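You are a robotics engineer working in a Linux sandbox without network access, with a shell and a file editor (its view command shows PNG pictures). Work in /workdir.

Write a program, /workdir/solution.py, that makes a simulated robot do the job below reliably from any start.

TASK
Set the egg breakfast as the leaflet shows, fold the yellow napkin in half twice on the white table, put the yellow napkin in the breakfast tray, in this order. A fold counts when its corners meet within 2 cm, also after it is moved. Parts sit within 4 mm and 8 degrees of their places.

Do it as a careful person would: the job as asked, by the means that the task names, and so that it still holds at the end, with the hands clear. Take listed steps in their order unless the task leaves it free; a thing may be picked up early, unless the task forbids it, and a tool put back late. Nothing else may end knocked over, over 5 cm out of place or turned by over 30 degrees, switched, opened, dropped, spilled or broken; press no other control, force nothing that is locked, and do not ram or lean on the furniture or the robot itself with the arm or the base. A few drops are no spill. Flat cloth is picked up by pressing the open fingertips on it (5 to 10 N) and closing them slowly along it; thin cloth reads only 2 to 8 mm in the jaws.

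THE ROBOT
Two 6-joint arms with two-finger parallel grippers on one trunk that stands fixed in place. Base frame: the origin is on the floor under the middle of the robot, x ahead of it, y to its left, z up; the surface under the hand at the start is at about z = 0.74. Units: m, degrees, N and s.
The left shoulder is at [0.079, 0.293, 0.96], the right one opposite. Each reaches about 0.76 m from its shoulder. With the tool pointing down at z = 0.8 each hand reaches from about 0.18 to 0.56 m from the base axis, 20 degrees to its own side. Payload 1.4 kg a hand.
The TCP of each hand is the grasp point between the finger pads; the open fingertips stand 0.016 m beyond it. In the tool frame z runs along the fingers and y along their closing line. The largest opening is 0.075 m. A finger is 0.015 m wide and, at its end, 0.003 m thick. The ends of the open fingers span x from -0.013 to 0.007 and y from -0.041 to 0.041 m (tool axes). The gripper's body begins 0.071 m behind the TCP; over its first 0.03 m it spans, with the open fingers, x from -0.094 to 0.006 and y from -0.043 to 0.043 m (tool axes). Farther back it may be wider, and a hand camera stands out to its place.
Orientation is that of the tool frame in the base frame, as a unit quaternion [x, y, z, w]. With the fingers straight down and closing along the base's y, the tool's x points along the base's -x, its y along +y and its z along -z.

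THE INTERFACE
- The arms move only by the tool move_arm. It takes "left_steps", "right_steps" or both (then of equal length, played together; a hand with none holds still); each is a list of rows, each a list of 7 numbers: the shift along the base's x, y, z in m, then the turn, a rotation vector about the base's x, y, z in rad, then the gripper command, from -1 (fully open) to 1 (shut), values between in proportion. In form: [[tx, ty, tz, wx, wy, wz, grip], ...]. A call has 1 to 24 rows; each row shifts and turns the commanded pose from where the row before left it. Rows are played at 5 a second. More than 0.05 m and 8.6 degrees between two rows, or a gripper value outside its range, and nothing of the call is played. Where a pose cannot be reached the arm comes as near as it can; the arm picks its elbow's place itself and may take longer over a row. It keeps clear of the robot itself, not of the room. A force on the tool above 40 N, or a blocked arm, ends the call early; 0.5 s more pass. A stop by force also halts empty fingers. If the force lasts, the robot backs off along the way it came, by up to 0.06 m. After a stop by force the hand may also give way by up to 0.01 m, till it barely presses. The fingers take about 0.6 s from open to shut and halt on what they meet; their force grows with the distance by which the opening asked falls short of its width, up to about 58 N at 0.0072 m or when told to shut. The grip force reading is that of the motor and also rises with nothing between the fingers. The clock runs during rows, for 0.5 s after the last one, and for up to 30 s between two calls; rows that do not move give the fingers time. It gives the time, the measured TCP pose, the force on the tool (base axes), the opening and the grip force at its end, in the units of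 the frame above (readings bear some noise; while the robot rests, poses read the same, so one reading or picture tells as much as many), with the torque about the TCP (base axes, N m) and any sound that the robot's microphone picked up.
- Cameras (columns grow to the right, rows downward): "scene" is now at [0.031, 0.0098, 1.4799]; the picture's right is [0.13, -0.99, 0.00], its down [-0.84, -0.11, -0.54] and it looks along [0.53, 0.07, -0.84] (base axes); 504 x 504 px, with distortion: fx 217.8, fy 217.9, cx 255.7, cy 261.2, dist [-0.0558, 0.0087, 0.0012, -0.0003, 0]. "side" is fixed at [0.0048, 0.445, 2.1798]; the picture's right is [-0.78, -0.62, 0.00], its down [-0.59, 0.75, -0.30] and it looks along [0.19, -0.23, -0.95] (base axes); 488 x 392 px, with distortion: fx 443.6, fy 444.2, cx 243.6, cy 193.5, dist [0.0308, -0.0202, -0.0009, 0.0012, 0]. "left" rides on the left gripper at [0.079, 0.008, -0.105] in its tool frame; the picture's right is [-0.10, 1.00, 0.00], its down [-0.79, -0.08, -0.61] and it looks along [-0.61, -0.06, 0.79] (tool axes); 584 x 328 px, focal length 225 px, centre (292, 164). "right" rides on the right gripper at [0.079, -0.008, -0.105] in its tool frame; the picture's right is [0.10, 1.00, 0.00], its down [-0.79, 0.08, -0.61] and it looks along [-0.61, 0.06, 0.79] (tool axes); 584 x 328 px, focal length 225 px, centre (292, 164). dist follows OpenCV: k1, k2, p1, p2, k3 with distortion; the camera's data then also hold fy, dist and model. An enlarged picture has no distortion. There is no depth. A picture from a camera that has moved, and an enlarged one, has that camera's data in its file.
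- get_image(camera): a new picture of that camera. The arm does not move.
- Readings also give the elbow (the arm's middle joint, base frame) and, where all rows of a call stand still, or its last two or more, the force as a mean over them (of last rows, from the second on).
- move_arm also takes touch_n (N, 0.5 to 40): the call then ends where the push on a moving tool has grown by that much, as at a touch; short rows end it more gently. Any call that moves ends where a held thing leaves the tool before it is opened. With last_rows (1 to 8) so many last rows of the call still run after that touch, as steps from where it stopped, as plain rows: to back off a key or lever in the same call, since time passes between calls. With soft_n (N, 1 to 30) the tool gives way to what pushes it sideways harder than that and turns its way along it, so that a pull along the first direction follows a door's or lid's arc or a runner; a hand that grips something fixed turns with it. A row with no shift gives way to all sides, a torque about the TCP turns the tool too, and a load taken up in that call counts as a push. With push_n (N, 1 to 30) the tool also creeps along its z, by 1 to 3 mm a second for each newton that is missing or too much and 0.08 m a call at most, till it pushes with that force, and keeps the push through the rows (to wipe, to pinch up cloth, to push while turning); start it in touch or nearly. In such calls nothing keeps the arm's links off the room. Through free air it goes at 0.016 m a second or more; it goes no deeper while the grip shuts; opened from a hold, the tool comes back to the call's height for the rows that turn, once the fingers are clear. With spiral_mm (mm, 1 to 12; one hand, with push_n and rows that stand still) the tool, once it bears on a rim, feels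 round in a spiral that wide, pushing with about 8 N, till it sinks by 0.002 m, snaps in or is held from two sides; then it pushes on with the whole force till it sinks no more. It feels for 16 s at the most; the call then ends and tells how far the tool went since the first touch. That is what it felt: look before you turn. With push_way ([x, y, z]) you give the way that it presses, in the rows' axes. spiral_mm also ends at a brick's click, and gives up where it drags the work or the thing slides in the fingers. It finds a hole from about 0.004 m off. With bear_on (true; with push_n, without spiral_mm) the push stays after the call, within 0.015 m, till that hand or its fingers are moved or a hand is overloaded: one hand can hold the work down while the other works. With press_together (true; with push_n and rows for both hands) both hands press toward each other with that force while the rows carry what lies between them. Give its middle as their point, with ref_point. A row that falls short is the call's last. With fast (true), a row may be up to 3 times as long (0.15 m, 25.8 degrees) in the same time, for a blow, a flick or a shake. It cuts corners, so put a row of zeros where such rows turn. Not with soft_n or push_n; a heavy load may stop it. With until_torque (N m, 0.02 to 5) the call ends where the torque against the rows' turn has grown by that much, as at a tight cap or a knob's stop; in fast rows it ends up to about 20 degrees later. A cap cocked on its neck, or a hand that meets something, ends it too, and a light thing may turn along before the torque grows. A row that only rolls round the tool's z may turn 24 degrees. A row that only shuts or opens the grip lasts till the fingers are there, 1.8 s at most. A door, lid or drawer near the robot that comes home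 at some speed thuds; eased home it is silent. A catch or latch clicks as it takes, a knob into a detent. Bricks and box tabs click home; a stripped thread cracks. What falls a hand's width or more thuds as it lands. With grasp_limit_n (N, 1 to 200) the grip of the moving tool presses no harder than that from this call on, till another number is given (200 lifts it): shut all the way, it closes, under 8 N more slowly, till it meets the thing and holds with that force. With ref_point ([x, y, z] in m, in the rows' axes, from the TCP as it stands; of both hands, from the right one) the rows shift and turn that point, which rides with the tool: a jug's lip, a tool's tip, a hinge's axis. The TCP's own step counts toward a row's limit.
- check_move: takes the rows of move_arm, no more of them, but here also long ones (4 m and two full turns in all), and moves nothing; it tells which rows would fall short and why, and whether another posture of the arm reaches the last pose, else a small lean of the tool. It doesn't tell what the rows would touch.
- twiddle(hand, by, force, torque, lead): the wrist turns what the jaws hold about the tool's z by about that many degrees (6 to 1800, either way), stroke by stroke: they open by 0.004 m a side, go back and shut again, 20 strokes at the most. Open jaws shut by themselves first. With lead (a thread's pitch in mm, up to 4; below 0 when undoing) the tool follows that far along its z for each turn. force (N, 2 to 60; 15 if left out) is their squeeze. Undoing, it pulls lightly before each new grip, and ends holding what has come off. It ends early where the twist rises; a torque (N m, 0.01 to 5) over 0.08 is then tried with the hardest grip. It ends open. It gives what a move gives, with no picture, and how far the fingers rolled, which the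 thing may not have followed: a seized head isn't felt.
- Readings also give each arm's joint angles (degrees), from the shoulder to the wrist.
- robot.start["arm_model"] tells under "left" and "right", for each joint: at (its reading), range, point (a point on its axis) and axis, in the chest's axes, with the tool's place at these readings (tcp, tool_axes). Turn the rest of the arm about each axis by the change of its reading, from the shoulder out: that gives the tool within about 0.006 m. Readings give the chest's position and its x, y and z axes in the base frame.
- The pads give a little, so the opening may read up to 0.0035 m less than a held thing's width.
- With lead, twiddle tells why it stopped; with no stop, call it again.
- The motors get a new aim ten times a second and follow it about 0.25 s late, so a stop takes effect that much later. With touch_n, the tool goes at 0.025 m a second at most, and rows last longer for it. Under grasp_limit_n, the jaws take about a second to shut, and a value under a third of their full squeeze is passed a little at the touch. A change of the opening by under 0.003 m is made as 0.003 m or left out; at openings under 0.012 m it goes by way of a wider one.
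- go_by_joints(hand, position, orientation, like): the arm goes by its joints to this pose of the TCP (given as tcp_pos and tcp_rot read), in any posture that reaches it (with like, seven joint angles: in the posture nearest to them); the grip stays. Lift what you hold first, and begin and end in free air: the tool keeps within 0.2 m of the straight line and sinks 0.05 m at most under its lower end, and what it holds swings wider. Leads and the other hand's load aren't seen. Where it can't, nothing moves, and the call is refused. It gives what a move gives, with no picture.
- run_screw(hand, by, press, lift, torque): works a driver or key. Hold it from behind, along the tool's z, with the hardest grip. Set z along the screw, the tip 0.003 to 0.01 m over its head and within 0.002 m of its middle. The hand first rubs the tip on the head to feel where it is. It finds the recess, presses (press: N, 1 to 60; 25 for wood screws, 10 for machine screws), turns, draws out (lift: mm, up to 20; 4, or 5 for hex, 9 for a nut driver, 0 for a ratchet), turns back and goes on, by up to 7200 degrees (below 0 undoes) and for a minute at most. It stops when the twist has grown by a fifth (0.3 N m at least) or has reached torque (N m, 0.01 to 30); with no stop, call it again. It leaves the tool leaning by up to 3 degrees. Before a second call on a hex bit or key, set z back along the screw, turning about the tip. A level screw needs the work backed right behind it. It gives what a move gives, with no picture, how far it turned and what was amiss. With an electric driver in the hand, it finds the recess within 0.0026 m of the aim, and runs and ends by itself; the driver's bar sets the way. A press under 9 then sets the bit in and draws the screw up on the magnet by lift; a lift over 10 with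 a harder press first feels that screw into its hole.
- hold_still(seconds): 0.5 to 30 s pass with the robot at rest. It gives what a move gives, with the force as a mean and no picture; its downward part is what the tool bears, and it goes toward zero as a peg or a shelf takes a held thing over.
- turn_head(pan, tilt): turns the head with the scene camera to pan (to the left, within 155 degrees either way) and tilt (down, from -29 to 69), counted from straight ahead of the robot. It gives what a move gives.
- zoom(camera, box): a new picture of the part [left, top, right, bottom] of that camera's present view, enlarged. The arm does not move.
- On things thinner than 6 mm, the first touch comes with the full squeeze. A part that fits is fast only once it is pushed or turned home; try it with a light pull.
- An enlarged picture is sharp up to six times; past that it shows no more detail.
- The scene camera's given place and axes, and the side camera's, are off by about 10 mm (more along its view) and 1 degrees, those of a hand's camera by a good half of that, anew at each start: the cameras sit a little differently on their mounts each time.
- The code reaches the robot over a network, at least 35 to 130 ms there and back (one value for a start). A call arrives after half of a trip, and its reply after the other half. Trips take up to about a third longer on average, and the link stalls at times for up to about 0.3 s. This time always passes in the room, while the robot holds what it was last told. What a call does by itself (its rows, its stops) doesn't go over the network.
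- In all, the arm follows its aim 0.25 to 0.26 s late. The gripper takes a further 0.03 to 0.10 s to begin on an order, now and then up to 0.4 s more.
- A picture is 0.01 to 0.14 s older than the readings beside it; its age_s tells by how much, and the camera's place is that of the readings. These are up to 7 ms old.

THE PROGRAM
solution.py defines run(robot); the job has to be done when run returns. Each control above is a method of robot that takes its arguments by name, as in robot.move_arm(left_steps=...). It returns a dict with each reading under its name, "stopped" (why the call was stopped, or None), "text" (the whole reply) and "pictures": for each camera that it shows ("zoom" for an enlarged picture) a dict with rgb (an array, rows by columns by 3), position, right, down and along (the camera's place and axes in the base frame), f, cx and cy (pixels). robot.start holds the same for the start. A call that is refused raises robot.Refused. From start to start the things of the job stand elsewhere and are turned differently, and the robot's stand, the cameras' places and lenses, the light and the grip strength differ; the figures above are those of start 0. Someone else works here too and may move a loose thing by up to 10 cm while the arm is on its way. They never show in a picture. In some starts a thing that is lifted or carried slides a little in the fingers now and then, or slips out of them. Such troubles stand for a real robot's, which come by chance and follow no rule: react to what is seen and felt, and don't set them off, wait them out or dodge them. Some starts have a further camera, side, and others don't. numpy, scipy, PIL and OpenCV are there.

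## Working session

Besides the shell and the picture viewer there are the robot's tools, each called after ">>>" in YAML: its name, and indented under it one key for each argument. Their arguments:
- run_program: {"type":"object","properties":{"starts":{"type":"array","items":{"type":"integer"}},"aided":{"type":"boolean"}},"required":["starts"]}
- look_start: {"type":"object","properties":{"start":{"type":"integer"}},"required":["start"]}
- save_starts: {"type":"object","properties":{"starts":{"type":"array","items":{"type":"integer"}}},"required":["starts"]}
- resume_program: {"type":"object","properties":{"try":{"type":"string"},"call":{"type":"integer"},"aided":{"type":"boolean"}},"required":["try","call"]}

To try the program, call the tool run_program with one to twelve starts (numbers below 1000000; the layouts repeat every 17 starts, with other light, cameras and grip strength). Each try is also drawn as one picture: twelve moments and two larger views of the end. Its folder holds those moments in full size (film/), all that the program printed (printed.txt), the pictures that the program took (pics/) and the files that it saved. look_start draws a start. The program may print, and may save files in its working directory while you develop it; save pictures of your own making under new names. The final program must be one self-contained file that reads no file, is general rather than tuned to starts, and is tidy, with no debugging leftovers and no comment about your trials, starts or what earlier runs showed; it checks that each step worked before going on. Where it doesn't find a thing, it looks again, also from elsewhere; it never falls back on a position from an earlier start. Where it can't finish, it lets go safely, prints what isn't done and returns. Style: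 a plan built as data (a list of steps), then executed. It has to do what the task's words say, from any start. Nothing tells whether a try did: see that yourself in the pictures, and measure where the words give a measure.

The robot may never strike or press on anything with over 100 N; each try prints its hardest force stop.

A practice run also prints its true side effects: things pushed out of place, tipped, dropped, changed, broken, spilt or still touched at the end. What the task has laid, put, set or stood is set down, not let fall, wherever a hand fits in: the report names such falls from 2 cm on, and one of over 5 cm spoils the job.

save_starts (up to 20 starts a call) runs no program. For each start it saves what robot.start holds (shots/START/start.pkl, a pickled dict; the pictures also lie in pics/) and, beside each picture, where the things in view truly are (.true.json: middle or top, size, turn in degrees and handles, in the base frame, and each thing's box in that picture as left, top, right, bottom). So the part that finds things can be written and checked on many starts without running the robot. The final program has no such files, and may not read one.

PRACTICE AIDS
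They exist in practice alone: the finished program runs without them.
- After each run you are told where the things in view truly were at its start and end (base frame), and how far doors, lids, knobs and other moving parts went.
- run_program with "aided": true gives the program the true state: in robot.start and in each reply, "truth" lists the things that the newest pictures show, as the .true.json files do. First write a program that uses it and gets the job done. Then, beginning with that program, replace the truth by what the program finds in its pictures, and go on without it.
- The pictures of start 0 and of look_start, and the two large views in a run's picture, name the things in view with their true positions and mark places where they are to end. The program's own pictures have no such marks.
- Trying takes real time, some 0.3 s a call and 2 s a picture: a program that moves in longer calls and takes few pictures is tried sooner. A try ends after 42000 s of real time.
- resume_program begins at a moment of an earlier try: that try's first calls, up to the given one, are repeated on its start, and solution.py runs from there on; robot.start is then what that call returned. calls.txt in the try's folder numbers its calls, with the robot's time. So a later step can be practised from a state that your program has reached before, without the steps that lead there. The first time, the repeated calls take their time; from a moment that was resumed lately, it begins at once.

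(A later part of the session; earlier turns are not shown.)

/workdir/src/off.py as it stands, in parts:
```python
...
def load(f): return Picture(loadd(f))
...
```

```bash
cd /workdir && cat src/p5_belief.py src/p7_cell.py src/dev.py src/x_cloth.py src/e10.py
```

```text
# ---------------------------------------------------------------- calibration

class Belief:
    """A Kalman filter over the tray's pose and the errors of the cameras' mounts and of the arms."""
    SCENE, TRAY = slice(0, 6), slice(6, 9)
    JOINTS, MOUNT = {'left': slice(9, 24), 'right': slice(30, 45)}, {'left': slice(24, 30), 'right': slice(45, 51)}

    def __init__(self, body):
        self.body = body
        joints, sag = np.radians([0.8, 1, 1, 2, 2, 2]), np.radians([0.4, 0.6, 0.3])
        base, mount = np.r_[[4 * MM] * 3, [0.3 * DEG] * 3], np.r_[3 * MM, 3 * MM, 6 * MM, [0.35 * DEG] * 3]
        scene = np.r_[7 * MM, 7 * MM, 15 * MM, [0.8 * DEG] * 3]
        self.P = np.diag(np.r_[scene, np.zeros(3), np.tile(np.r_[joints, sag, base, mount], 2)] ** 2)
        self.x = np.zeros(len(self.P))

    @property
    def tray(self):
        return self.tray_at(self.x)

    def tray_at(self, x):
        east, north, turn = x[self.TRAY]
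        return pose([east, north, TABLE], rot(turn * Z))

    def put_tray(self, T, shift=8 * MM, turn=3 * DEG):
        """Forgets where the tray was, and takes T as the new guess."""
        self.x[self.TRAY] = T[0, 3], T[1, 3], heading(T[:, 0])
        self.P[self.TRAY], self.P[:, self.TRAY] = 0, 0
        self.P[self.TRAY, self.TRAY] = np.diag([shift, shift, turn]) ** 2

    def mount(self, arm, x):
        return arm.mount @ nudge(x[self.MOUNT[arm.side]], np.zeros(3))

    def camera(self, arm, x):
        """The true pose of an arm's camera or, with no arm, of the scene camera."""
        if arm is None:
            return Picture.placed(self.body.lenses['scene']) @ nudge(x[self.SCENE], np.zeros(3))
        return arm.true(arm.q, x[self.JOINTS[arm.side]]) @ self.mount(arm, x)

    def look(self, arm=None, around=None):
        """A picture with its true pose: the whole view, or one enlarged to hold the points `around`."""
        name = arm.side if arm else 'scene'
        lens, camera = self.body.lenses[name], self.camera(arm, self.x)
        picture = self.body.picture(name, None if around is None else frame(lens, apply(inv(camera), around)))
        if arm:
            arm.q = arm.inverse(picture.pose @ inv(arm.mount))
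        picture.pose = self.camera(arm, self.x)
        if arm:
            fingers = Fingers(arm.gap)
            for part in fingers.both(fingers.HULL) + fingers.both(fingers.ROOT):
                picture.block(apply(arm.pose, part), 4 * picture.f / lens['f'])
        return picture

    def observe(self, pictures, shape, relative, slack, within, pivot=None, least=0.3):
        """Fits a shape whose pose in the camera's frame is relative(x), and learns from a good fit."""
        camera = pictures[0].pose
        T = camera @ relative(self.x)
        pivot = T[:3, 3] if pivot is None else pivot
        steps = 1e-5 * np.eye(len(self.x))
        H = np.array([motion(camera @ relative(self.x + step) @ inv(T), pivot) for step in steps]).T / 1e-5
        S = H @ self.P @ H.T + slack
        fit = Fit(shape, pictures, T, S, within, pivot)
        if fit.support < least or fit.count < 20 or fit.strain > 60:
            return None
        gain = self.P @ H.T @ np.linalg.inv(S)
        self.x += gain @ fit.x
        self.P -= gain @ (S - fit.covariance) @ gain.T
        for arm in self.body.arms:
            arm.errors = self.x[self.JOINTS[arm.side]].copy()
        return fit

    def see_tray(self, arm, pictures, within):
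        """Learns from pictures of the tray, and corrects their poses by it."""
        slack = spread(1.2 * MM, 0.25 * DEG) if arm else spread(0.6 * MM, 0.15 * DEG)
        fit = self.observe(pictures, TRAY, lambda x: inv(self.camera(arm, x)) @ self.tray_at(x), slack, within)
        if fit:
            for picture in pictures:
                picture.pose = self.tray @ inv(fit.pose) @ picture.pose
        return fit

    def see_fingers(self, arm, picture):
        """Learns from the fingers' outline how the hand's camera is mounted."""
        blocked, picture.blocked = picture.blocked, np.zeros_like(picture.blocked)
        fit = self.observe([picture], Fingers(arm.gap), lambda x: inv(self.mount(arm, x)),
                           spread(0.3 * MM, 0.1 * DEG), 8 * MM)
        picture.pose, picture.blocked = self.camera(arm, self.x), blocked
        return fit


def frame(lens, points):
    """The box of a camera's picture, in its own proportions, that holds points of the camera's frame."""
    size = np.array(lens['rgb'].shape[1::-1], float)
    pixels = points[:, :2] / np.maximum(points[:, 2:], 0.02) * lens['f'] + [lens['cx'], lens['cy']]
    low, high = np.clip(pixels.min(0), 0, size), np.clip(pixels.max(0), 0, size)
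    half = size * max(((high - low) / size).max(), 1 / 6) / 2
    middle = np.clip((low + high) / 2, half, size - half)
    return np.r_[middle - half, middle + half]

# ---------------------------------------------------------------- the work cell

SAFE = TABLE + 0.14
TRUNK = 0.06


def box(x0, x1, y0, y1, z0=TABLE, z1=TABLE):
    return np.array([[x, y, z] for x in (x0, x1) for y in (y0, y1) for z in (z0, z1)])


class Thing:
    """A shape at a pose."""

    def __init__(self, shape, T):
        self.shape, self.pose = shape, T

    def distance(self, points):
        return self.shape.distance(apply(inv(self.pose), points))


class Cell:
    """The robot together with what it knows of itself and of the tray."""

    def __init__(self, robot):
        self.body = Body(robot)
        self.belief = Belief(self.body)
        self.things = []

    def clearance(self, arm, T, opening, without=(), touching=False):
        """How far an arm with its tool at T stays from the trunk, the table, the tray and the things.

        With `touching`, the fingers may touch the table and the tray's floor.
        """
        centres, radii = arm.spheres(T, opening)
        wall, floor = TRAY.distances(apply(inv(self.belief.tray), centres))
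        if touching:
            floor[-2 * len(arm.FINGER):] = 1
        gaps = [np.hypot(centres[:, 0], centres[:, 1]) - TRUNK, wall, floor]
        gaps += [thing.distance(centres) for thing in self.things if thing not in without]
        return float((np.min(gaps, axis=0) - radii).min())

    def apart(self, poses, opening=OPEN):
        """How far the arms stay from each other; one with no pose given stays where it is."""
        (a, ra), (b, rb) = (arm.spheres(poses[arm] if arm in poses else arm.target, opening) for arm in self.body.arms)
        return float((np.linalg.norm(a[:, None] - b, axis=2) - ra[:, None] - rb).min())

    def travel(self, targets, openings=None, load=0.0, speed=0.18):
        """Swings tools to their targets, as high as it takes to pass all else with a load that long."""
        paths = {}
        for arm, T in targets.items():
            if arm.margin(T) < 0:
                raise Trouble(f'the {arm.side} arm cannot reach there')

            def room(P):
                return min(self.clearance(arm, shifted(P, -load * Z), OPEN), self.apart({arm: P}))

            wanted = min(30 * MM, room(arm.target) - MM, room(T) - MM)
            options = [arm.sweep(T, speed, rise * DEG) for rise in (0, 6, 13, 22, 35)]
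            paths[arm] = max(options, key=lambda path: min(wanted, *map(room, path)))
        return self.body.move(paths, openings and {arm: [opening] for arm, opening in openings.items()}, rest=1)

    def park(self, *arms):
        """Swings arms to the sides, out of the scene camera's view of the table."""
        self.travel({arm: arm.forward(np.radians([72 * arm.sign, 14, 82, 80, 0, 0])) for arm in arms}, speed=0.22)

    def tray_view(self, arm, turn, tilt, lean, distance):
        """A reachable pose, clear of the table, from which the hand's camera has the tray in view."""
        centre = self.belief.tray[:3, 3]
        outward = unit((centre - arm.base) * [1, 1, 0])
        R = pointing(heading(outward) + turn * DEG, tilt * DEG, lean * DEG)
        position = centre - R @ (arm.mount[:3, 3] + distance * unit([-0.35, 0, 1]))
        position[2] = max(position[2], SAFE)
        for back in np.arange(0, 0.4, 0.02):
            T = pose(position - back * outward, R)
            if arm.margin(T) > 4 * DEG:
                return T
        return None

    def calibrate(self, arm, views):
        body, belief, good = self.body, self.belief, 0
        for view in views:
            T = self.tray_view(arm, *view)
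            if T is None:
                continue
            self.travel({arm: T})
            picture = belief.look(arm)
            belief.see_fingers(arm, picture)
            fit = belief.see_tray(arm, [picture], 40 * MM if good == 0 else 15 * MM)
            good += fit is not None
        return good

# ---- development only
import pickle, time, traceback, base64, zlib
np.set_printoptions(precision=2,suppress=True,linewidth=220,legacy='1.25')
def strip(r):
    return {a:(b if a!='pictures' else {c:{x:y for x,y in d.items() if x!='rgb'} for c,d in b.items()}) for a,b in r.items() if a!='text'}
class Recorder:
    def __init__(s,robot):
        s.robot=robot; s.start=robot.start; s.Refused=robot.Refused; s.log=[('start',{},strip(robot.start))]; s.truth={}; s.lines=[]; s.t=0; s.t0=time.time(); s.note(robot.start)
    def note(s,r):
        s.t=r.get('t',s.t)
        if 'truth' in r:
            s.seen=r['truth']
            for n in {t['name'] for t in r['truth']}: s.truth[n]=[t for t in r['truth'] if t['name']==n]
    def __getattr__(s,name):
        def call(**k):
            r=getattr(s.robot,name)(**k); s.log.append((name,k,dict(strip(r),text=r.get('text','')[:3000]))); s.note(r)
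            odd=[l for l in r.get('text','').split('\n') if l.strip() and not l.startswith(('t:','left_','right_','chest','head','truth','picture','zoom','scene')) and 'joints allow' not in l]
            if odd and name not in ('zoom','get_image'): s.say('!!',name,' | '.join(odd)[:300])
            return r
        return call
    def say(s,*a): s.lines.append(f'[{len(s.log)-1} t={s.t:.0f} r={time.time()-s.t0:.0f}] '+' '.join(map(str,a)))
def recorded(fn):
    def run(robot):
        rec=Recorder(robot)
        try: fn(rec)
        except Exception: print(traceback.format_exc()[-1500:])
        finally: pickle.dump(rec.log,open('log.pkl','wb')); open('log.txt','w').write('\n'.join(rec.lines)+'\n')
    return run
def mm(v): return np.round(np.asarray(v)*1000,1)
def true_pose(t): return pose([t['centre'][0],t['centre'][1],TABLE],rot(t['yaw']*DEG*Z))
VIEWS=[(0,10,0,.42),(35,10,-15,.38),(-30,25,10,.34)]
def setup(robot,sides):
    c=Cell(robot); body=c.body; b=c.belief
    T=true_pose(robot.truth['breakfast tray'][0]); b.put_tray(T); c.park(*body.arms)
    p=b.look(None,apply(T,box(-.145,.145,-.2,.2,0,.02)))
    b.put_tray(T,1*MM,.4*DEG)
    f=b.see_tray(None,[p],30*MM)
    for a in body.arms[::-1]:
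        if a.side in sides:
            c.calibrate(a,VIEWS)
            if a.side=='right': c.park(a)
    return c
def corners(robot): return np.array(robot.truth['yellow napkin'][0]['own_corners'])
def shot(c,label='',around=None):
    robot=c.body.robot; K=corners(robot); y=c.belief.tray[1,3]
    c.belief.look(None,box(.2,.68,y+.08,y+.56) if around is None else around)
    t=robot.truth['yellow napkin'][0]
    robot.say(label,mm(corners(robot)).astype(int).tolist(),t.get('top_z'),t.get('lies_open'))
def st(arm): return f'z{mm(arm.pose[2,3]-TABLE)} F{arm.force[2]} g{mm(arm.gap)}'
def pairs(K): return 'd01 %d d23 %d d03 %d d12 %d'%tuple(1000*norm(K[i,:2]-K[j,:2]) for i,j in ((0,1),(2,3),(0,3),(1,2)))
def level(h): return np.array([np.cos(h),np.sin(h),0])
def virtual(c):
    for (x,r),sh in zip(TRAY.RINGS,(CUP,SALT,PEPPER,CUP)):
        T=c.belief.tray@pose([x,TRAY.RING_Y,TRAY.FLOOR]); c.things.append(Thing(sh,T))
        if sh is CUP: c.things.append(Thing(BROWN_EGG,shifted(T,.019*Z)))
def hand(k):
    R=pointing(*k[3:]); return pose(k[:3]-R@np.array([np.clip(k[4]/.3,0,1)*6*MM,0,16*MM]),R)
def poses(ks): return {a:hand(k) for a,k in ks.items()}
def stance(c,wish,opening,flat=False,start=None):
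    arms=list(wish)
    def make(x): return {a:np.r_[wish[a][:4],x[2*i:2*i+2]] for i,a in enumerate(arms)}
    x0=np.concatenate([wish[a][4:] for a in arms])
    def parts(x):
        Ts=poses(make(x))
        return min(a.margin(shifted(T,.02*Z*flat)) for a,T in Ts.items()),min(c.clearance(a,T,opening,touching=True) for a,T in Ts.items()),c.apart(Ts,opening)
    def cost(x):
        Ts=poses(make(x)); v=((x-x0)**2).sum()/.5**2+(max(0,50*MM-c.apart(Ts,opening))/(10*MM))**2
        for a,T in Ts.items(): v+=(max(0,8*DEG-a.margin(shifted(T,.02*Z*flat)))/(2.5*DEG))**2+(max(0,12*MM-c.clearance(a,T,opening,touching=True))/(4*MM))**2
        return v
    x=x0.copy() if start is None else np.concatenate([start[a][4:] for a in arms]); best=cost(x); step=12*DEG
    ways=np.eye(len(x))[::2 if flat else 1]
    while step>1*DEG:
        for d in np.vstack([ways,-ways]):
            v=cost(x+step*d)
            if v<best-1e-4: x,best=x+step*d,v; break
        else: step/=2
    c.why=parts(x),best
    return make(x)
def route(c,first,wishes,opening=4*MM):
    ks=[first]; worst=np.ones(3)
    for w in wishes: ks.append(stance(c,w,opening,start=ks[-1])); worst=np.minimum(worst,c.why[0])
    c.worst=f'margin {worst[0]/DEG:.0f} clear {worst[1]*1000:.0f} apart {worst[2]*1000:.0f}'
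    return ks
def through(ks,speed):
    keys={a:np.array([k[a] for k in ks]) for a in ks[0]}
    d=np.max([np.maximum(np.linalg.norm(np.diff(k[:,:3],axis=0),axis=1),.14*np.linalg.norm(np.diff(k[:,3:],axis=0),axis=1)) for k in keys.values()],axis=0)
    s=np.r_[0,np.cumsum(d+1e-6)]; e=eased(s[-1],speed)*s[-1]
    return {a:[hand(r) for r in np.array([np.interp(e,s,c) for c in k.T]).T] for a,k in keys.items()}
def go(c,first,wishes,speed=.08,label='go',rest=0,opening=4*MM):
    ks=route(c,first,wishes,opening); paths=through(ks,speed)
    m=min(a.margin(T) for a,P in paths.items() for T in P)
    r=c.body.move(paths,free=False,rest=rest)
    c.body.robot.say(label,c.worst,f'{m/DEG:.0f}',[(st(a),mm(a.pose[:3,3]-paths[a][-1][:3,3]).round().astype(int).tolist(),(ks[-1][a][4:]/DEG).round().astype(int).tolist()) for a in paths])
    if r['stopped']: raise Trouble('stopped')
    return ks[-1]
def pair(c,M,z,h,half,tilts=(0,0),leans=(0,0)):
    return {a:np.r_[M[:2]+s*half*level(h)[:2],TABLE+z,h-np.pi*f,t,l*(1-2*f)] for a,s,t,l,f in zip(c.body.arms,(1,-1),tilts,leans,(half<.11,0))}
def moved(ks,by): return {a:k+np.r_[by,0,0,0] for a,k in ks.items()}
def press(body,Ts,force):
    aims={}
    for a,T in Ts.items():
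        a.push=np.zeros(3); aims[a]=[a.aim_at(P) for P in a.line(T,.035)]
        for k in (.33,.66,1,1,1): a.push=-k*force*Z; aims[a].append(a.aim_at(T))
    return body.play(aims)
def unload(body,Ts,by):
    for a in Ts: a.push=np.zeros(3)
    body.move({a:[shifted(T,by*Z)]*2 for a,T in Ts.items()},free=False)
def close(body,arms,to,step=7*MM):
    o=min(a.opening for a in arms); n=max(1,int(round(abs(o-to)/step)))+2*(to==0)
    body.play({a:[shifted(a.aim,(-1)**k*.0002*Y*(k<n-1)) for k in range(n)] for a in arms},{a:np.linspace(o,to,n+1-2*(to==0))[1:] for a in arms})
def pinch(c,ks,force=8,stages=(.055,),opening=OPEN,look=False):
    body=c.body; robot=body.robot; ks=stance(c,ks,opening,True); Ts=poses(ks); why=c.why
    above=stance(c,moved(ks,.06*Z),opening)
    c.travel(poses(above),{a:opening for a in ks})
    low=moved(ks,.016*Z); body.move(through([above,low],.07),rest=1); body.settle(poses(low),1.5*MM,2)
    rep=lambda n:robot.say(n,[(st(a),mm(a.pose[:2,3]-T[:2,3]).round().astype(int).tolist()) for a,T in Ts.items()])
    robot.say('stance',[round(k[4]/DEG) for k in ks.values()],mm(why[0][1:]),round(why[0][0]/DEG))
    press(body,Ts,4); rep('touched')
    Ts={a:shifted(T,(a.pose[2,3]-T[2,3])*Z) for a,T in Ts.items()}
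    for to in (*stages,0):
        unload(body,Ts,4*MM); press(body,Ts,force); close(body,ks,to); rep(f'closed {to}')
        if look:
            for a in Ts: c.belief.look(a,apply(a.pose,box(-.03,.03,-.05,.05,-.01,.016)))
    for a in Ts: a.push=np.zeros(3); a.touch=Ts[a][2,3]-hand(ks[a])[2,3]
    return {a:k+np.r_[0,0,a.touch,0,0,0] for a,k in ks.items()}
def let_go(c,k,way,by=.05):
    c.body.play({a:[a.aim]*2 for a in k},{a:[14*MM] for a in k})
    return go(c,k,[moved(k,by*way),moved(k,by*way+.04*Z),moved(k,by*way+.09*Z)],.06,'let go',opening=14*MM)
def lift_and_lay(c,k,end,h2,way,leans,shots,hang=.14,widen=0,drag=.03,floor=0.):
    L,R=c.body.arms; M=(k[L][:3]+k[R][:3])/2; e=k[L][:3]-k[R][:3]; h=heading(e); half=norm(e[:2])/2+widen
    dz=lambda w:{a:v+np.r_[0,0,a.touch,0,0,0] for a,v in w.items()}
    tilts=[k[a][4] for a in (L,R)]; s=-np.sign(way@level(h2+np.pi/2)); leans=s*np.array(leans)*DEG; top=hang+.015+floor
    S=end-(hang+drag)*way
    W=[pair(c,M,z,h,half,tilts) for z in (.04,.1,top)]+[pair(c,M+(S-M)*f,top,h+(h2-h)*f,half,tilts,leans*f) for f in np.linspace(0,1,7)[1:]]
    k=go(c,k,map(dz,W),label='lifted',rest=2); shots('lifted')
    W=[pair(c,S+(hang+.005)*f*way,top+(floor+.012-top)*f,h2,half,tilts,leans) for f in (.25,.5,.75,1)]+[pair(c,end,floor+.009,h2,half,tilts,leans)]
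    k=go(c,k,map(dz,W),label='laid'); shots('laid')
    return k
FAKE=False
@recorded
def run(robot):
    c=setup(robot,['left','right']); body=c.body; L,R=body.arms; virtual(c)
    K=corners(robot); near=robot.truth['white table'][0]['top'][0]-.34; ty=apply(c.belief.tray,box(-.12,.12,-.172,.172,0,0))[:,1].max()
    view=box(near-.02,near+.44,ty-.05,ty+.42,TABLE,TABLE+.05)
    def shots(label): c.belief.look(None,view); robot.say('   ',label,pairs(corners(robot)))
    r,l=(K[0]+K[3])/2,(K[1]+K[2])/2; M=(r+l)/2
    k=pinch(c,pair(c,M,0,heading(l-r),norm(l-r)/2-.025)); shots('closed')
    if min(L.gap,R.gap)<1*MM: return
    end=np.array([near+.185,max(ty+.085,.08),TABLE])
    k=lift_and_lay(c,k,end,0,-Y,(30,45),shots,widen=2*MM); let_go(c,k,-Y)
    c.park(L,R); shots('fold 1')
    K=corners(robot); r,l=(K[0]+K[3])/2,(K[1]+K[2])/2
    if FAKE: r,l=end+[-.18,.14,0],end+[.18,.14,0]
    M=(r+l)/2; n=unit(np.cross(Z,l-r))
    k=pinch(c,pair(c,M-.083*n,0,heading(n),.062),look=True); shots('closed')
    if min(L.gap,R.gap)<1*MM: return
    end=np.array([near+.085,M[1]-.083,TABLE])
    k=lift_and_lay(c,k,end,np.pi/2,-X,(30,30),shots); let_go(c,k,-X)
    c.park(L,R); shots('fold 2')
```

```bash
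cd /workdir && cat src/off.py tmp/fake.py tmp/z.py tmp/zz.py tmp/lg.sh; python3 tmp/z.py 012 0.8 4 6 10 15
```

```text
# offline helpers
import glob, json, pickle, sys, time
exec(''.join(open(f).read() for f in sorted(glob.glob('/workdir/src/p[0-9]*.py'))))
np.set_printoptions(precision=2,suppress=True,linewidth=220,legacy='1.25')
def loadd(f):
    d=json.load(open(f.replace('.png','.json'))); d['rgb']=cv2.imread(f)[...,::-1].copy(); return d
def load(f): return Picture(loadd(f))
def draw(p,P,col=(255,0,255),k=1,im=None):
    im=cv2.resize(p.rgb,None,fx=k,fy=k,interpolation=cv2.INTER_CUBIC) if im is None else im
    P=P[p.depth(P)>0.01]
    for u in (p.project(P)+.5)*k-.5:
        if 0<=u[0]<im.shape[1]-2 and 0<=u[1]<im.shape[0]-2: x,y=int(u[0]+.5),int(u[1]+.5); im[y:y+2,x:x+2]=col
    return im
def overlay(p,shape,T,col=(255,0,255),k=1,im=None):
    return draw(p,apply(T,np.vstack([e for e,_ in shape.edges(apply(inv(T),p.eye),p.f)])[:,:3]),col,k,im)
def grid(ims,cols,f='tmp/m.png',scale=1):
    h=max(i.shape[0] for i in ims); w=max(i.shape[1] for i in ims); rows=-(-len(ims)//cols)
    M=np.zeros((rows*h,cols*w,3),np.uint8)
    for k,i in enumerate(ims): M[k//cols*h:k//cols*h+i.shape[0],k%cols*w:k%cols*w+i.shape[1]]=i
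    cv2.imwrite(f,cv2.resize(M,None,fx=scale,fy=scale,interpolation=cv2.INTER_AREA)[...,::-1])
class Replay:
    """Plays back a run's replies."""
    class Refused(Exception): pass
    class End(BaseException): pass
    def __init__(s,d,strict=False):
        s.d=d; s.log=pickle.load(open(d+'/log.pkl','rb')); s.k=0; s.strict=strict
        files=sorted(glob.glob(d+'/pics/*.png')); nums=sorted({int(f.split('/')[-1].split('_')[0]) for f in files})
        ks=[k for k,l in enumerate(s.log) if l[2].get('pictures')]
        s.num=dict(zip(ks,nums)) if len(ks)==len(nums) else dict(zip(ks[::-1],nums[::-1])); s.start=s.reply(0)
    def reply(s,k):
        r=dict(s.log[k][2]); r['pictures']={c:dict(v,rgb=cv2.imread(f'{s.d}/pics/{s.num[k]:03d}_{c}.png')[...,::-1].copy()) for c,v in r.get('pictures',{}).items()}
        return r
    def __getattr__(s,name):
        def call(**k):
            s.k+=1
            if s.k>=len(s.log) or s.log[s.k][0]!=name: raise Replay.End(f'replay ends at {s.k}: {name}')
            return s.reply(s.k)
        return call
def mkpic(o):
    c=o['cam']; p=Picture(dict(rgb=o['rgb'],position=c[:3,3],right=c[:3,0],down=c[:3,1],along=c[:3,2],f=o['f'],cx=o['c'][0]+.5,cy=o['c'][1]+.5)); p.blocked=o['blocked']; return p
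def dots(p,shape,T,k,col=(0,255,255),im=None):
    im=cv2.resize(p.rgb,None,fx=k,fy=k,interpolation=cv2.INTER_CUBIC) if im is None else im
    P=apply(T,np.vstack([e for e,_ in shape.edges(apply(inv(T),p.eye),p.f)])[:,:3]); u=p.project(P); u=u[p.shows(u)&(p.depth(P)>.01)]
    for x,y in ((u+.5)*k-.5+.5).astype(int): im[y,x]=col
    return im
def measure(p,T,edges,det,width=1.5):
    """measured offsets along normals, for shape fitting"""
    P=apply(T,edges[:,:3]); u=p.project(P); seen=p.shows(u)&(p.depth(P)>.02)
    E=Edges(p,T,edges,det,int(2.5*width+2))
    if not E.count: return None
    off=np.zeros(E.count)
    for _ in range(4):
        w=E.strength*np.exp(-.5*((E.offsets-off[:,None])/width)**2); tot=w.sum(1); off=w@E.offsets/(tot+1e-12)
    return seen,E.pixels+off[:,None]*E.normal,E.normal,E.share*tot/(tot+1)/(1+(off/width)**2)
def shapefit(views,model,th,sd,widths=(3,2,1.5,1.2,1.2),psd=(.02,.05)):
    """views: list of [pictures, T]; model(th,eye,ref)->list of (edges,detector) with a fixed count for given ref"""
    th=np.array(th,float); th0=th.copy(); sd=np.array(sd,float); n=len(th)
    for width in widths:
        N=np.diag(1/sd**2); g=(th0-th)/sd**2; keep=[]; ss=sw=0
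        for v in views:
            pics,T=v[:2]; Js=[];rs=[];ws=[]; piv=T[:3,3]
            for p in pics:
                eye=apply(inv(T),p.eye); base=model(th,eye,th); pert=[model(th+1e-2*e,eye,th) for e in np.eye(n)]
                for k,(ed,det) in enumerate(base):
                    if len(ed)==0: continue
                    m=measure(p,T,ed,det,width)
                    if m is None: continue
                    seen,u,nn,w=m; f=lambda P:((p.project(P[seen])-u)*nn).sum(1); P=apply(T,ed[:,:3]); r=f(P)
                    J=[(f(apply(nudge(1e-5*e,piv),P))-r)/1e-5 for e in np.eye(6)]+[(f(apply(T,q[k][0][:,:3]))-r)/1e-2 for q in pert]
                    Js.append(np.array(J).T); rs.append(r); ws.append(w)
            if not Js: continue
            J=np.vstack(Js); r=np.concatenate(rs); w=np.concatenate(ws)/.5**2; ss+=(w*r*r).sum(); sw+=w.sum()
            A=J.T@(J*w[:,None]); b=-J.T@(w*r); A[:6,:6]+=np.linalg.inv(v[2] if len(v)>2 else spread(*psd))
            Ai=np.linalg.inv(A[:6,:6]); N+=A[6:,6:]-A[6:,:6]@Ai@A[:6,6:]; g+=b[6:]-A[6:,:6]@Ai@b[:6]; keep.append((v,Ai,A[:6,6:],b[:6]))
        d=np.linalg.solve(N,g); th+=d
        for v,Ai,B,b in keep: v[1]=nudge(Ai@(b-B@d),v[1][:3,3])@v[1]
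    print('rms px',round(np.sqrt(ss/sw),3),'\n th',th,'\n sd',np.sqrt(np.diag(np.linalg.inv(N))))
    return th
# dry run with a fake robot: ideal kinematics, no pictures
import sys
exec(open('src/off.py').read()); exec(open('src/dev.py').read()); exec(open('src/x_cloth.py').read()); exec(open(sys.argv[1]).read())
import os
class Fake:
    class Refused(Exception): pass
    def __init__(s,i):
        s.start=pickle.load(open(f'shots/{i}/start.pkl','rb')); tr=json.load(open(f'shots/{i}/pics/000_scene.true.json')); s.start['truth']=tr if isinstance(tr,list) else tr['things']
        s.T={a:pose(s.start[a+'_tcp_pos'],Rotation.from_quat(s.start[a+'_tcp_rot']).as_matrix()) for a in ('left','right')}; s.t=0
    def move_arm(s,left_steps=(),right_steps=(),**k):
        r=dict(stopped=None)
        for a,rows in (('left',left_steps),('right',right_steps)):
            for w in rows: s.T[a]=nudge(np.array(w[:6]),s.T[a][:3,3])@s.T[a]
            r.update({a+'_tcp_pos':s.T[a][:3,3],a+'_tcp_rot':Rotation.from_matrix(s.T[a][:3,:3]).as_quat(),a+'_finger_gap':.002,a+'_wrist_force':[0,0,0],a+'_gripper_force':0})
        s.t+=.2*max(len(left_steps),len(right_steps))+.5; r['t']=s.t
        return r
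def setup(robot,sides):
    c=Cell(robot); c.belief.put_tray(true_pose(robot.truth['breakfast tray'][0])); c.park(*c.body.arms); return c
def shot(*a): pass
Arm.give=lambda s,q:np.zeros(6)
Belief.look=lambda *a:None
FAKE=True
Arm.learn=lambda s,b:None
Arm.FRICTION=Arm.FRICTION*1e-3
for i in map(int,sys.argv[2:]):
    f=Fake(i); os.chdir('tmp'); run(f); os.chdir('..'); print(i,open('tmp/log.txt').read()[-int(os.environ.get('N',300)):])
import sys,glob,cv2,numpy as np
# z.py run scale cols starts... : all scene zooms after the first
run,scale,cols=sys.argv[1],float(sys.argv[2]),int(sys.argv[3]); ims=[]
for s in sys.argv[4:]:
    s,_,sel=s.partition(':')
    F=sorted(glob.glob(f'runs/{run}_start{s}/pics/*zoom.png'))[1:]
    if sel: F=eval(f'F[{sel}]') if ':' in sel else [F[int(k)] for k in sel.split(',')]
    for f in F:
        im=cv2.resize(cv2.imread(f),None,fx=scale,fy=scale,interpolation=cv2.INTER_AREA); cv2.putText(im,s+'/'+f.split('/')[-1][:3],(2,12),0,.45,(0,0,255),1); ims.append(im)
h=max(i.shape[0] for i in ims); w=max(i.shape[1] for i in ims); M=np.zeros((-(-len(ims)//cols)*h,cols*w,3),np.uint8)
for k,i in enumerate(ims): M[k//cols*h:k//cols*h+i.shape[0],k%cols*w:k%cols*w+i.shape[1]]=i
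cv2.imwrite('tmp/m.png',M)
import sys,cv2,numpy as np
exec(open('src/off.py').read())
cols=int(sys.argv[1]); k=float(sys.argv[2]); ims=[]
for f in sys.argv[3:]:
    r,s,n=f.split('/'); im=cv2.imread(glob.glob(f'runs/{r}_start{s}/pics/{int(n):03d}_*.png')[0])[...,::-1]
    g=cv2.createCLAHE(4,(2,2)).apply(cv2.GaussianBlur(im[...,0].copy(),(0,0),1.2)); o=cv2.resize(np.dstack([g,g,im[...,2]]),None,fx=k,fy=k,interpolation=cv2.INTER_AREA); cv2.putText(o,f,(2,12),0,.45,(255,0,0),1); ims.append(o)
grid(ims,cols)
#!/bin/bash
# lg.sh run starts...
r=$1; shift
for s in "$@"; do echo "== $s"; grep -v " lag \|joints allow" runs/${r}_start$s/log.txt | sed "s/  */ /g; s/'//g; s/ r=[0-9]*//" | grep -v "${V:-zzzz}" | cut -c1-${W:-200}; done
```

View /workdir/tmp/m.png

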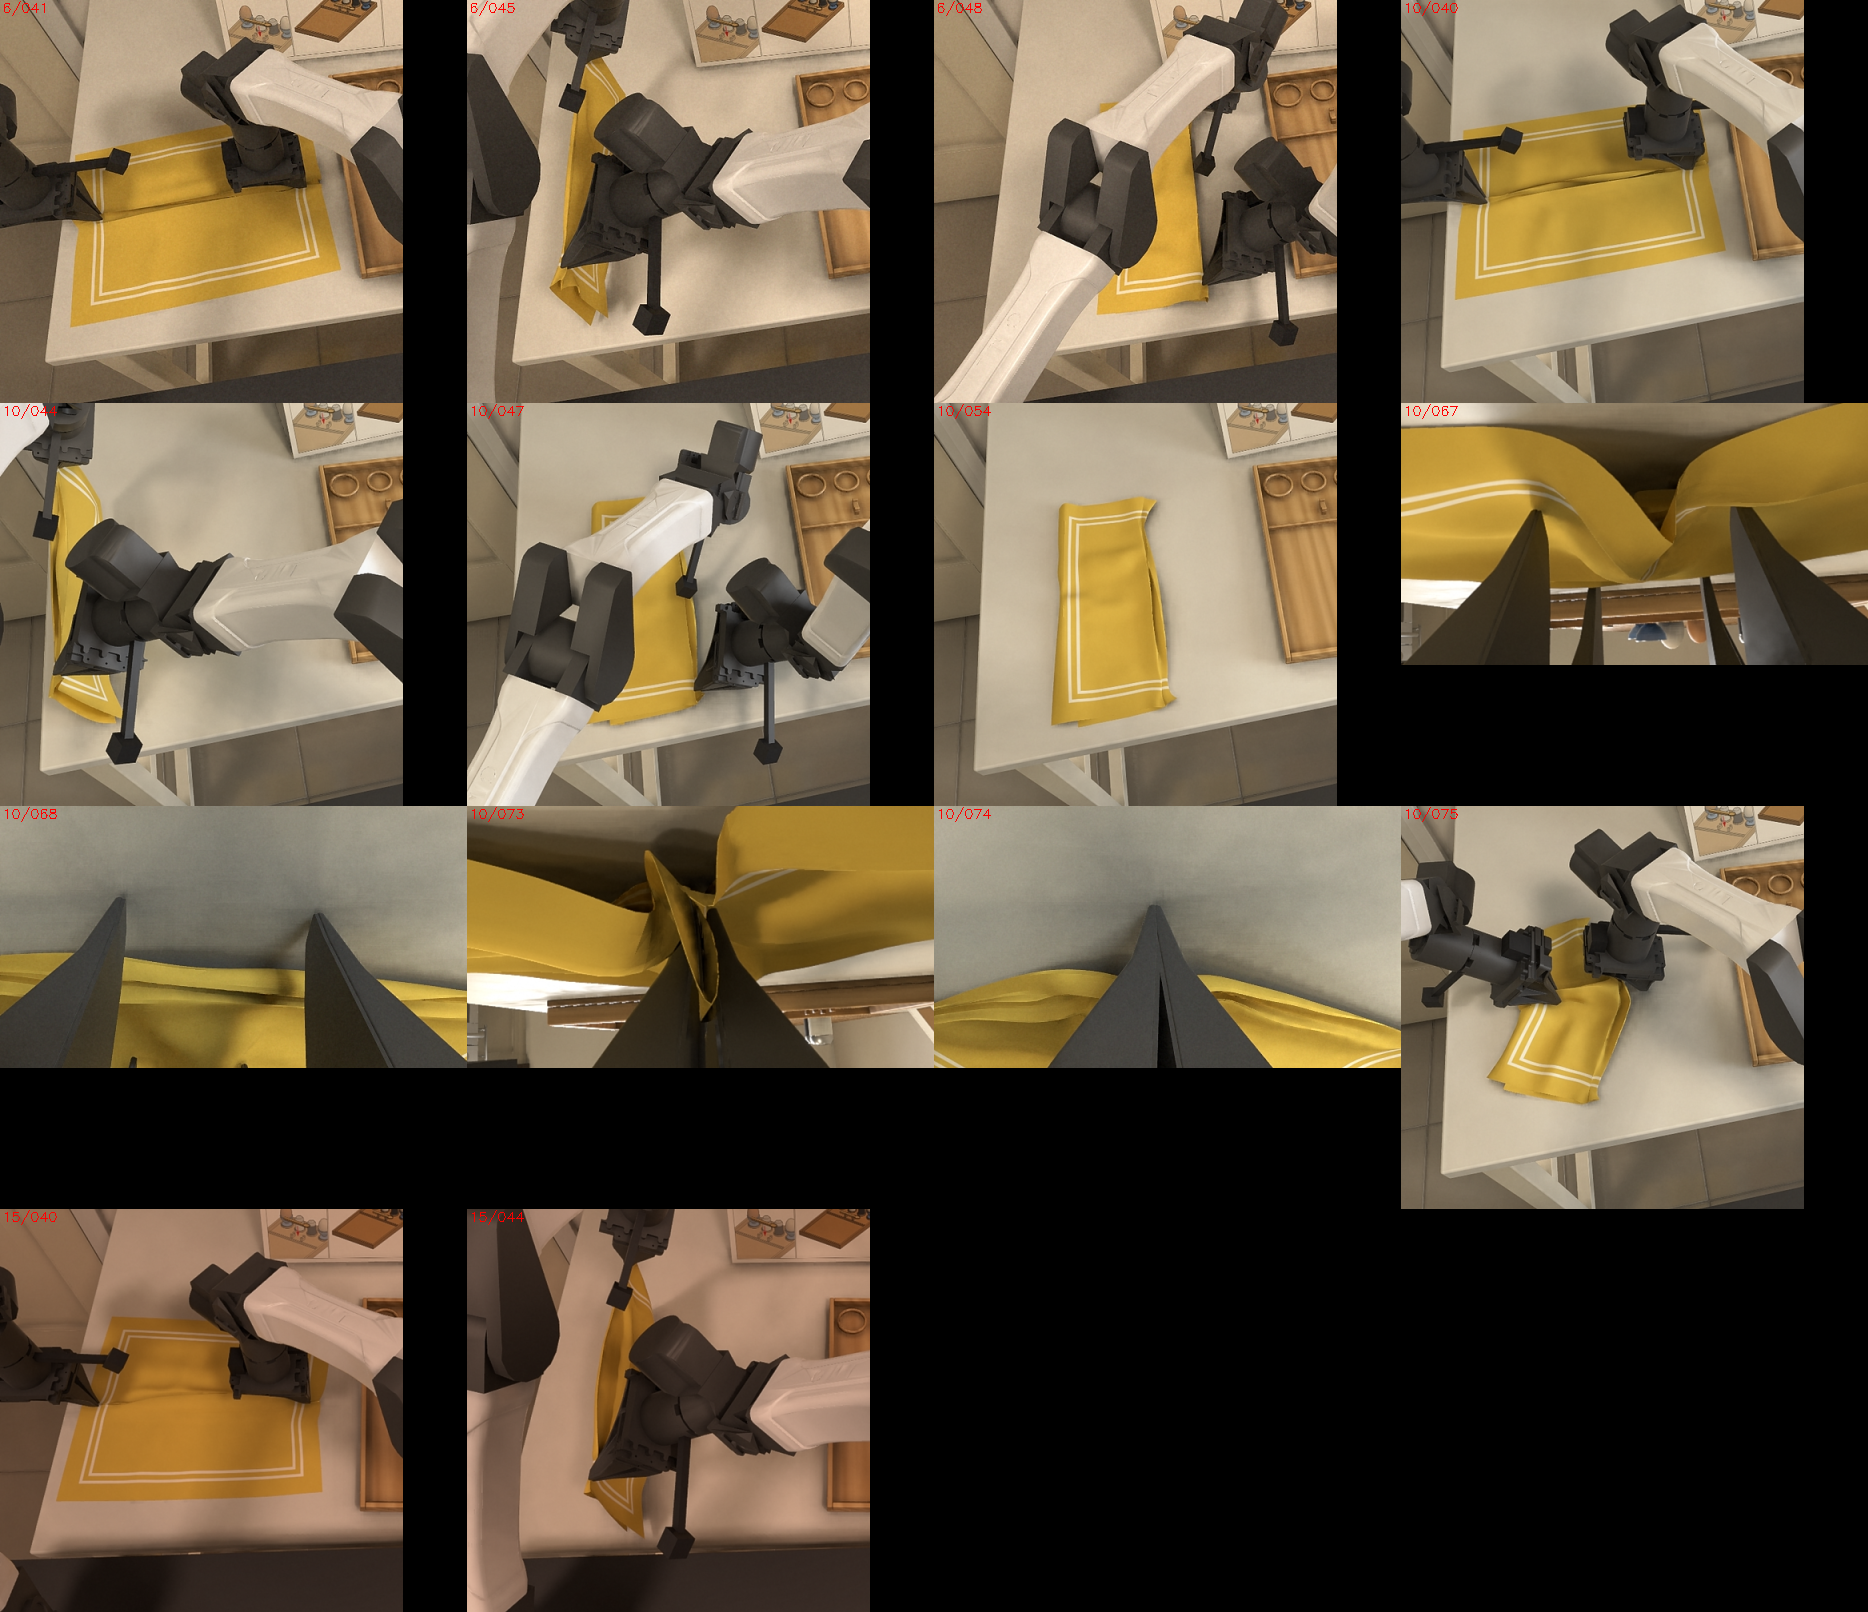

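```bash
cd /workdir && W=260 tmp/lg.sh 012 6 10 15
```

```text
== 6
[22 t=53] stance [0, 3] [ 56.4 100. ] 10
[23 t=55] touched [(z16.0 F5.8 g74.8, [-1, 1]), (z25.8 F10.3 g74.8, [-2, -1])]
[26 t=60] closed 0.055 [(z15.2 F9.2 g55.1, [-1, 2]), (z26.0 F11.0 g54.7, [-2, 0])]
[29 t=70] closed 0 [(z15.1 F9.8 g1.7, [-3, 2]), (z25.6 F10.7 g1.7, [-2, 0])]
[30 t=70] closed d01 359 d23 359 d03 278 d12 272
[32 t=79] lifted margin 8 clear 65 apart 50 6 [(z164.1 F1.8 g1.7, [-7, 4, -6], [28, 29]), (z171.3 F3.4 g1.4, [9, -3, -2], [3, 60])]
[33 t=79] lifted d01 358 d23 358 d03 29 d12 4
[34 t=84] laid margin 8 clear 27 apart 49 8 [(z26.1 F2.4 g1.7, [-3, 3, 3], [37, 30]), (z33.1 F-2.6 g1.4, [11, 1, 4], [6, 48])]
[35 t=84] laid d01 357 d23 347 d03 24 d12 36
[37 t=88] !! move_arm right hand out of reach, approached as far as the arm can: row 6 (row 6: the arm would meet the robots body; short by 0.006 m and 1.0 degrees)
== 10
[22 t=52] stance [0, 15] [ 57.6 128. ] 11
[23 t=54] touched [(z16.3 F5.9 g75.2, [-1, 1]), (z16.5 F6.3 g74.8, [-1, -2])]
[26 t=60] closed 0.055 [(z15.3 F9.1 g55.2, [-2, 1]), (z14.9 F9.9 g55.2, [-1, -2])]
[29 t=68] closed 0 [(z15.2 F9.8 g1.6, [-1, 1]), (z15.0 F8.3 g1.6, [-1, -1])]
[30 t=68] closed d01 360 d23 360 d03 276 d12 278
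[32 t=78] lifted margin 8 clear 68 apart 49 6 [(z167.7 F1.6 g1.6, [-2, 1, -2], [37, 24]), (z156.9 F1.0 g1.6, [0, -4, -8], [18, 56])]
[33 t=78] lifted d01 354 d23 357 d03 17 d12 6
[34 t=83] laid margin 8 clear 20 apart 50 8 [(z23.8 F-3.1 g1.6, [-1, 3, 1], [48, 30]), (z21.9 F-1.0 g1.6, [0, -1, 2], [18, 48])]
[35 t=83] laid d01 359 d23 356 d03 51 d12 40
[37 t=88] let go margin 6 clear -5 apart 49 7 [(z105.7 F-1.4 g13.6, [-1, 4, -6], [55, 30]), (z113.0 F-3.1 g13.6, [1, 0, 3], [20, 50])]
[40 t=96] fold 1 d01 358 d23 355 d03 51 d12 40
[45 t=111] stance [44, 24] [22.2 47.1] 12
[46 t=113] touched [(z17.2 F6.6 g74.8, [-1, 0]), (z17.6 F5.3 g74.8, [0, -1])]
[49 t=119] closed 0.055 [(z16.1 F9.5 g54.8, [1, 1]), (z15.8 F8.0 g55.2, [-1, -3])]
[54 t=126] closed 0 [(z16.0 F10.1 g2.0, [0, 0]), (z16.0 F8.3 g0.0, [-1, -5])]
[57 t=126] closed d01 242 d23 205 d03 50 d12 30
== 15
[21 t=51] stance [0, 3] [80.3 87.8] 10
[22 t=53] touched [(z22.4 F9.0 g75.0, [0, -1]), (z27.2 F6.8 g75.0, [2, 2])]
[25 t=63] closed 0.055 [(z21.8 F10.5 g55.2, [-4, -1]), (z26.6 F9.8 g55.2, [1, -1])]
[28 t=70] closed 0 [(z21.9 F11.1 g1.5, [-2, 0]), (z26.8 F9.7 g1.9, [2, 0])]
[29 t=70] closed d01 359 d23 360 d03 269 d12 306
[31 t=79] lifted margin 8 clear 85 apart 50 6 [(z170.8 F2.8 g1.5, [0, 2, -6], [21, 27]), (z171.6 F1.3 g1.5, [4, 5, -3], [3, 60])]
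[32 t=79] lifted d01 352 d23 357 d03 27 d12 19
[33 t=83] !! move_arm right hand out of reach, approached as far as the arm can: row 12 (row 12: the arm would meet the robots body; short by 0.016 m and 0.0 degrees)
```

```bash
cd /workdir && cat > tmp/cor.py <<'E'
import sys,pickle,numpy as np
np.set_printoptions(precision=0,suppress=True,linewidth=220)
run=sys.argv[1]
for s in sys.argv[2:]:
    L=pickle.load(open(f'runs/{run}_start{s}/log.pkl','rb')); last=None; print('==',s)
    for k,(n,a,r) in enumerate(L):
        for t in r.get('truth',[]):
            if t['name']=='yellow napkin':
                K=np.array(t['own_corners'])*1000
                if last is None or np.abs(K-last).max()>2:
                    print(k,n,K.round().astype(int).tolist(),t.get('top_z'),t.get('lies_open'),[ (np.array(r[x+'_tcp_pos'])*1000).round().astype(int).tolist() for x in ('left','right') if x+'_tcp_pos' in r]); last=K
    print(t if 0 else [t for t in L[0][2]['truth'] if t['name']=='yellow napkin'])
E
python3 tmp/cor.py 012 6 10 15; ls runs/012_start10 runs/012_start10/film; cat runs/012_start10/*.txt | tail -20 | cut -c1-300
```

```text
== 6
0 start [[633, 11, 740], [608, 363, 740], [250, 334, 740], [274, -14, 740]] 0.759 1.0 [[274, 3, 958], [241, -597, 957]]
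26 move_arm [[622, 5, 740], [600, 363, 740], [256, 339, 740], [289, -20, 740]] 0.761 0.98 [[443, 322, 756], [445, 26, 756]]
27 move_arm [[624, 6, 740], [597, 364, 740], [254, 338, 740], [287, -21, 740]] 0.76 0.98 [[441, 322, 759], [453, 31, 774]]
28 move_arm [[625, 6, 740], [597, 364, 740], [253, 338, 740], [284, -20, 740]] 0.76 0.99 [[442, 322, 756], [447, 27, 756]]
29 move_arm [[590, 3, 740], [559, 361, 740], [287, 341, 740], [312, -18, 740]] 0.757 0.8 [[441, 322, 756], [445, 26, 756]]
31 move_arm [[365, 49, 764], [552, 353, 776], [535, 357, 747], [354, 47, 753]] 0.913 0.1 [[526, 326, 916], [375, 68, 916]]
32 move_arm [[276, 241, 765], [634, 227, 769], [631, 225, 743], [275, 269, 748]] 0.908 0.08 [[594, 232, 909], [296, 237, 909]]
34 move_arm [[283, 198, 740], [640, 187, 741], [632, 224, 746], [285, 222, 740]] 0.772 0.4 [[592, 58, 770], [300, 71, 772]]
36 move_arm [[287, 196, 740], [644, 186, 740], [637, 224, 743], [291, 221, 740]] 0.765 0.43 [[595, 56, 768], [295, 69, 771]]
[{'name': 'yellow napkin', 'centre': [0.442, 0.173, 0.742], 'corners': [[0.25, 0.334, 0.74], [0.274, -0.014, 0.74], [0.633, 0.011, 0.74], [0.608, 0.363, 0.74]], 'top_z': 0.759, 'own_corners': [[0.633, 0.011, 0.74], [0.608, 0.363, 0.74], [0.25, 0.334, 0.74], [0.274, -0.014, 0.74]], 'lies_open': 1.0}]
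== 10
0 start [[702, -53, 740], [703, 300, 740], [343, 298, 740], [342, -52, 740]] 0.758 1.0 [[272, -13, 958], [227, -610, 957]]
23 move_arm [[703, -52, 740], [703, 300, 740], [343, 298, 740], [345, -54, 740]] 0.756 1.0 [[528, 272, 756], [523, -16, 761]]
26 move_arm [[691, -58, 740], [692, 302, 740], [354, 303, 740], [353, -56, 740]] 0.76 0.96 [[527, 272, 755], [523, -17, 759]]
29 move_arm [[658, -61, 740], [662, 299, 740], [384, 304, 740], [382, -56, 740]] 0.758 0.8 [[527, 272, 755], [523, -16, 759]]
31 move_arm [[427, 12, 760], [601, 325, 769], [602, 330, 758], [419, 22, 750]] 0.92 0.08 [[588, 290, 912], [440, 44, 916]]
32 move_arm [[336, 207, 750], [690, 237, 771], [696, 238, 763], [339, 225, 740]] 0.918 0.1 [[641, 236, 909], [335, 241, 914]]
33 zoom [[336, 208, 750], [690, 234, 771], [696, 235, 763], [339, 225, 740]] 0.918 0.1 []
34 move_arm [[327, 174, 740], [686, 165, 740], [693, 206, 740], [337, 224, 740]] 0.775 0.42 [[638, 66, 764], [341, 76, 775]]
49 move_arm [[341, 190, 740], [675, 177, 740], [680, 215, 740], [357, 240, 740]] 0.769 0.42 [[512, 172, 756], [505, 53, 762]]
54 move_arm [[385, 225, 740], [627, 218, 740], [622, 248, 741], [417, 264, 740]] 0.776 0.34 [[512, 172, 755], [505, 51, 762]]
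[{'name': 'yellow napkin', 'centre': [0.523, 0.124, 0.742], 'corners': [[0.343, 0.298, 0.74], [0.342, -0.052, 0.74], [0.702, -0.053, 0.74], [0.703, 0.3, 0.74]], 'top_z': 0.758, 'own_corners': [[0.702, -0.053, 0.74], [0.703, 0.3, 0.74], [0.343, 0.298, 0.74], [0.342, -0.052, 0.74]], 'lies_open': 1.0}]
== 15
0 start [[581, 40, 740], [593, 393, 740], [234, 402, 740], [221, 53, 740]] 0.759 1.0 [[264, 68, 1002], [341, -254, 957]]
25 move_arm [[570, 31, 740], [592, 390, 740], [242, 406, 740], [233, 46, 740]] 0.757 0.99 [[404, 371, 753], [399, 81, 762]]
28 move_arm [[535, 24, 740], [571, 382, 740], [265, 401, 740], [266, 41, 740]] 0.756 0.83 [[406, 371, 753], [399, 81, 762]]
30 move_arm [[301, 71, 763], [478, 380, 740], [474, 397, 747], [309, 82, 754]] 0.905 0.11 [[481, 362, 910], [322, 116, 916]]
31 move_arm [[206, 226, 753], [554, 284, 740], [574, 280, 743], [217, 254, 748]] 0.897 0.12 [[545, 246, 905], [235, 254, 919]]
32 zoom [[206, 226, 754], [554, 283, 740], [573, 279, 743], [217, 251, 748]] 0.897 0.12 []
33 move_arm [[210, 255, 740], [548, 274, 740], [571, 270, 740], [213, 257, 740]] 0.789 0.42 [[544, 119, 785], [242, 145, 813]]
[{'name': 'yellow napkin', 'centre': [0.408, 0.222, 0.742], 'corners': [[0.221, 0.053, 0.74], [0.581, 0.04, 0.74], [0.593, 0.393, 0.74], [0.234, 0.402, 0.74]], 'top_z': 0.759, 'own_corners': [[0.581, 0.04, 0.74], [0.593, 0.393, 0.74], [0.234, 0.402, 0.74], [0.221, 0.053, 0.74]], 'lies_open': 1.0}]
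runs/012_start10:
calls.txt
film
film.png
log.pkl
log.txt
pics
printed.txt
solution.py

runs/012_start10/film:
00_0s.png
01_13s.png
02_19s.png
03_34s.png
04_50s.png
05_61s.png
06_68s.png
07_83s.png
08_96s.png
09_109s.png
10_116s.png
11_127s.png
54 126.3 s move_arm
55 126.4 s zoom
56 126.5 s zoom
57 126.7 s zoom
[22 t=52 r=159] stance [0, 15] [ 57.6 128. ] 11
[23 t=54 r=177] touched [('z16.3 F5.9 g75.2', [-1, 1]), ('z16.5 F6.3 g74.8', [-1, -2])]
[26 t=60 r=242] closed 0.055 [('z15.3 F9.1 g55.2', [-2, 1]), ('z14.9 F9.9 g55.2', [-1, -2])]
[29 t=68 r=313] closed 0 [('z15.2 F9.8 g1.6', [-1, 1]), ('z15.0 F8.3 g1.6', [-1, -1])]
[30 t=68 r=317]     closed d01 360 d23 360 d03 276 d12 278
[32 t=78 r=466] lifted margin 8 clear 68 apart 49 6 [('z167.7 F1.6 g1.6', [-2, 1, -2], [37, 24]), ('z156.9 F1.0 g1.6', [0, -4, -8], [18, 56])]
[33 t=78 r=468]     lifted d01 354 d23 357 d03 17 d12 6
[34 t=83 r=542] laid margin 8 clear 20 apart 50 8 [('z23.8 F-3.1 g1.6', [-1, 3, 1], [48, 30]), ('z21.9 F-1.0 g1.6', [0, -1, 2], [18, 48])]
[35 t=83 r=546]     laid d01 359 d23 356 d03 51 d12 40
[37 t=88 r=592] let go margin 6 clear -5 apart 49 7 [('z105.7 F-1.4 g13.6', [-1, 4, -6], [55, 30]), ('z113.0 F-3.1 g13.6', [1, 0, 3], [20, 50])]
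[40 t=96 r=612]     fold 1 d01 358 d23 355 d03 51 d12 40
[45 t=111 r=653] stance [44, 24] [22.2 47.1] 12
[46 t=113 r=676] touched [('z17.2 F6.6 g74.8', [-1, 0]), ('z17.6 F5.3 g74.8', [0, -1])]
[49 t=119 r=745] closed 0.055 [('z16.1 F9.5 g54.8', [1, 1]), ('z15.8 F8.0 g55.2', [-1, -3])]
[54 t=126 r=890] closed 0 [('z16.0 F10.1 g2.0', [0, 0]), ('z16.0 F8.3 g0.0', [-1, -5])]
[57 t=126 r=900]     closed d01 242 d23 205 d03 50 d12 30
```

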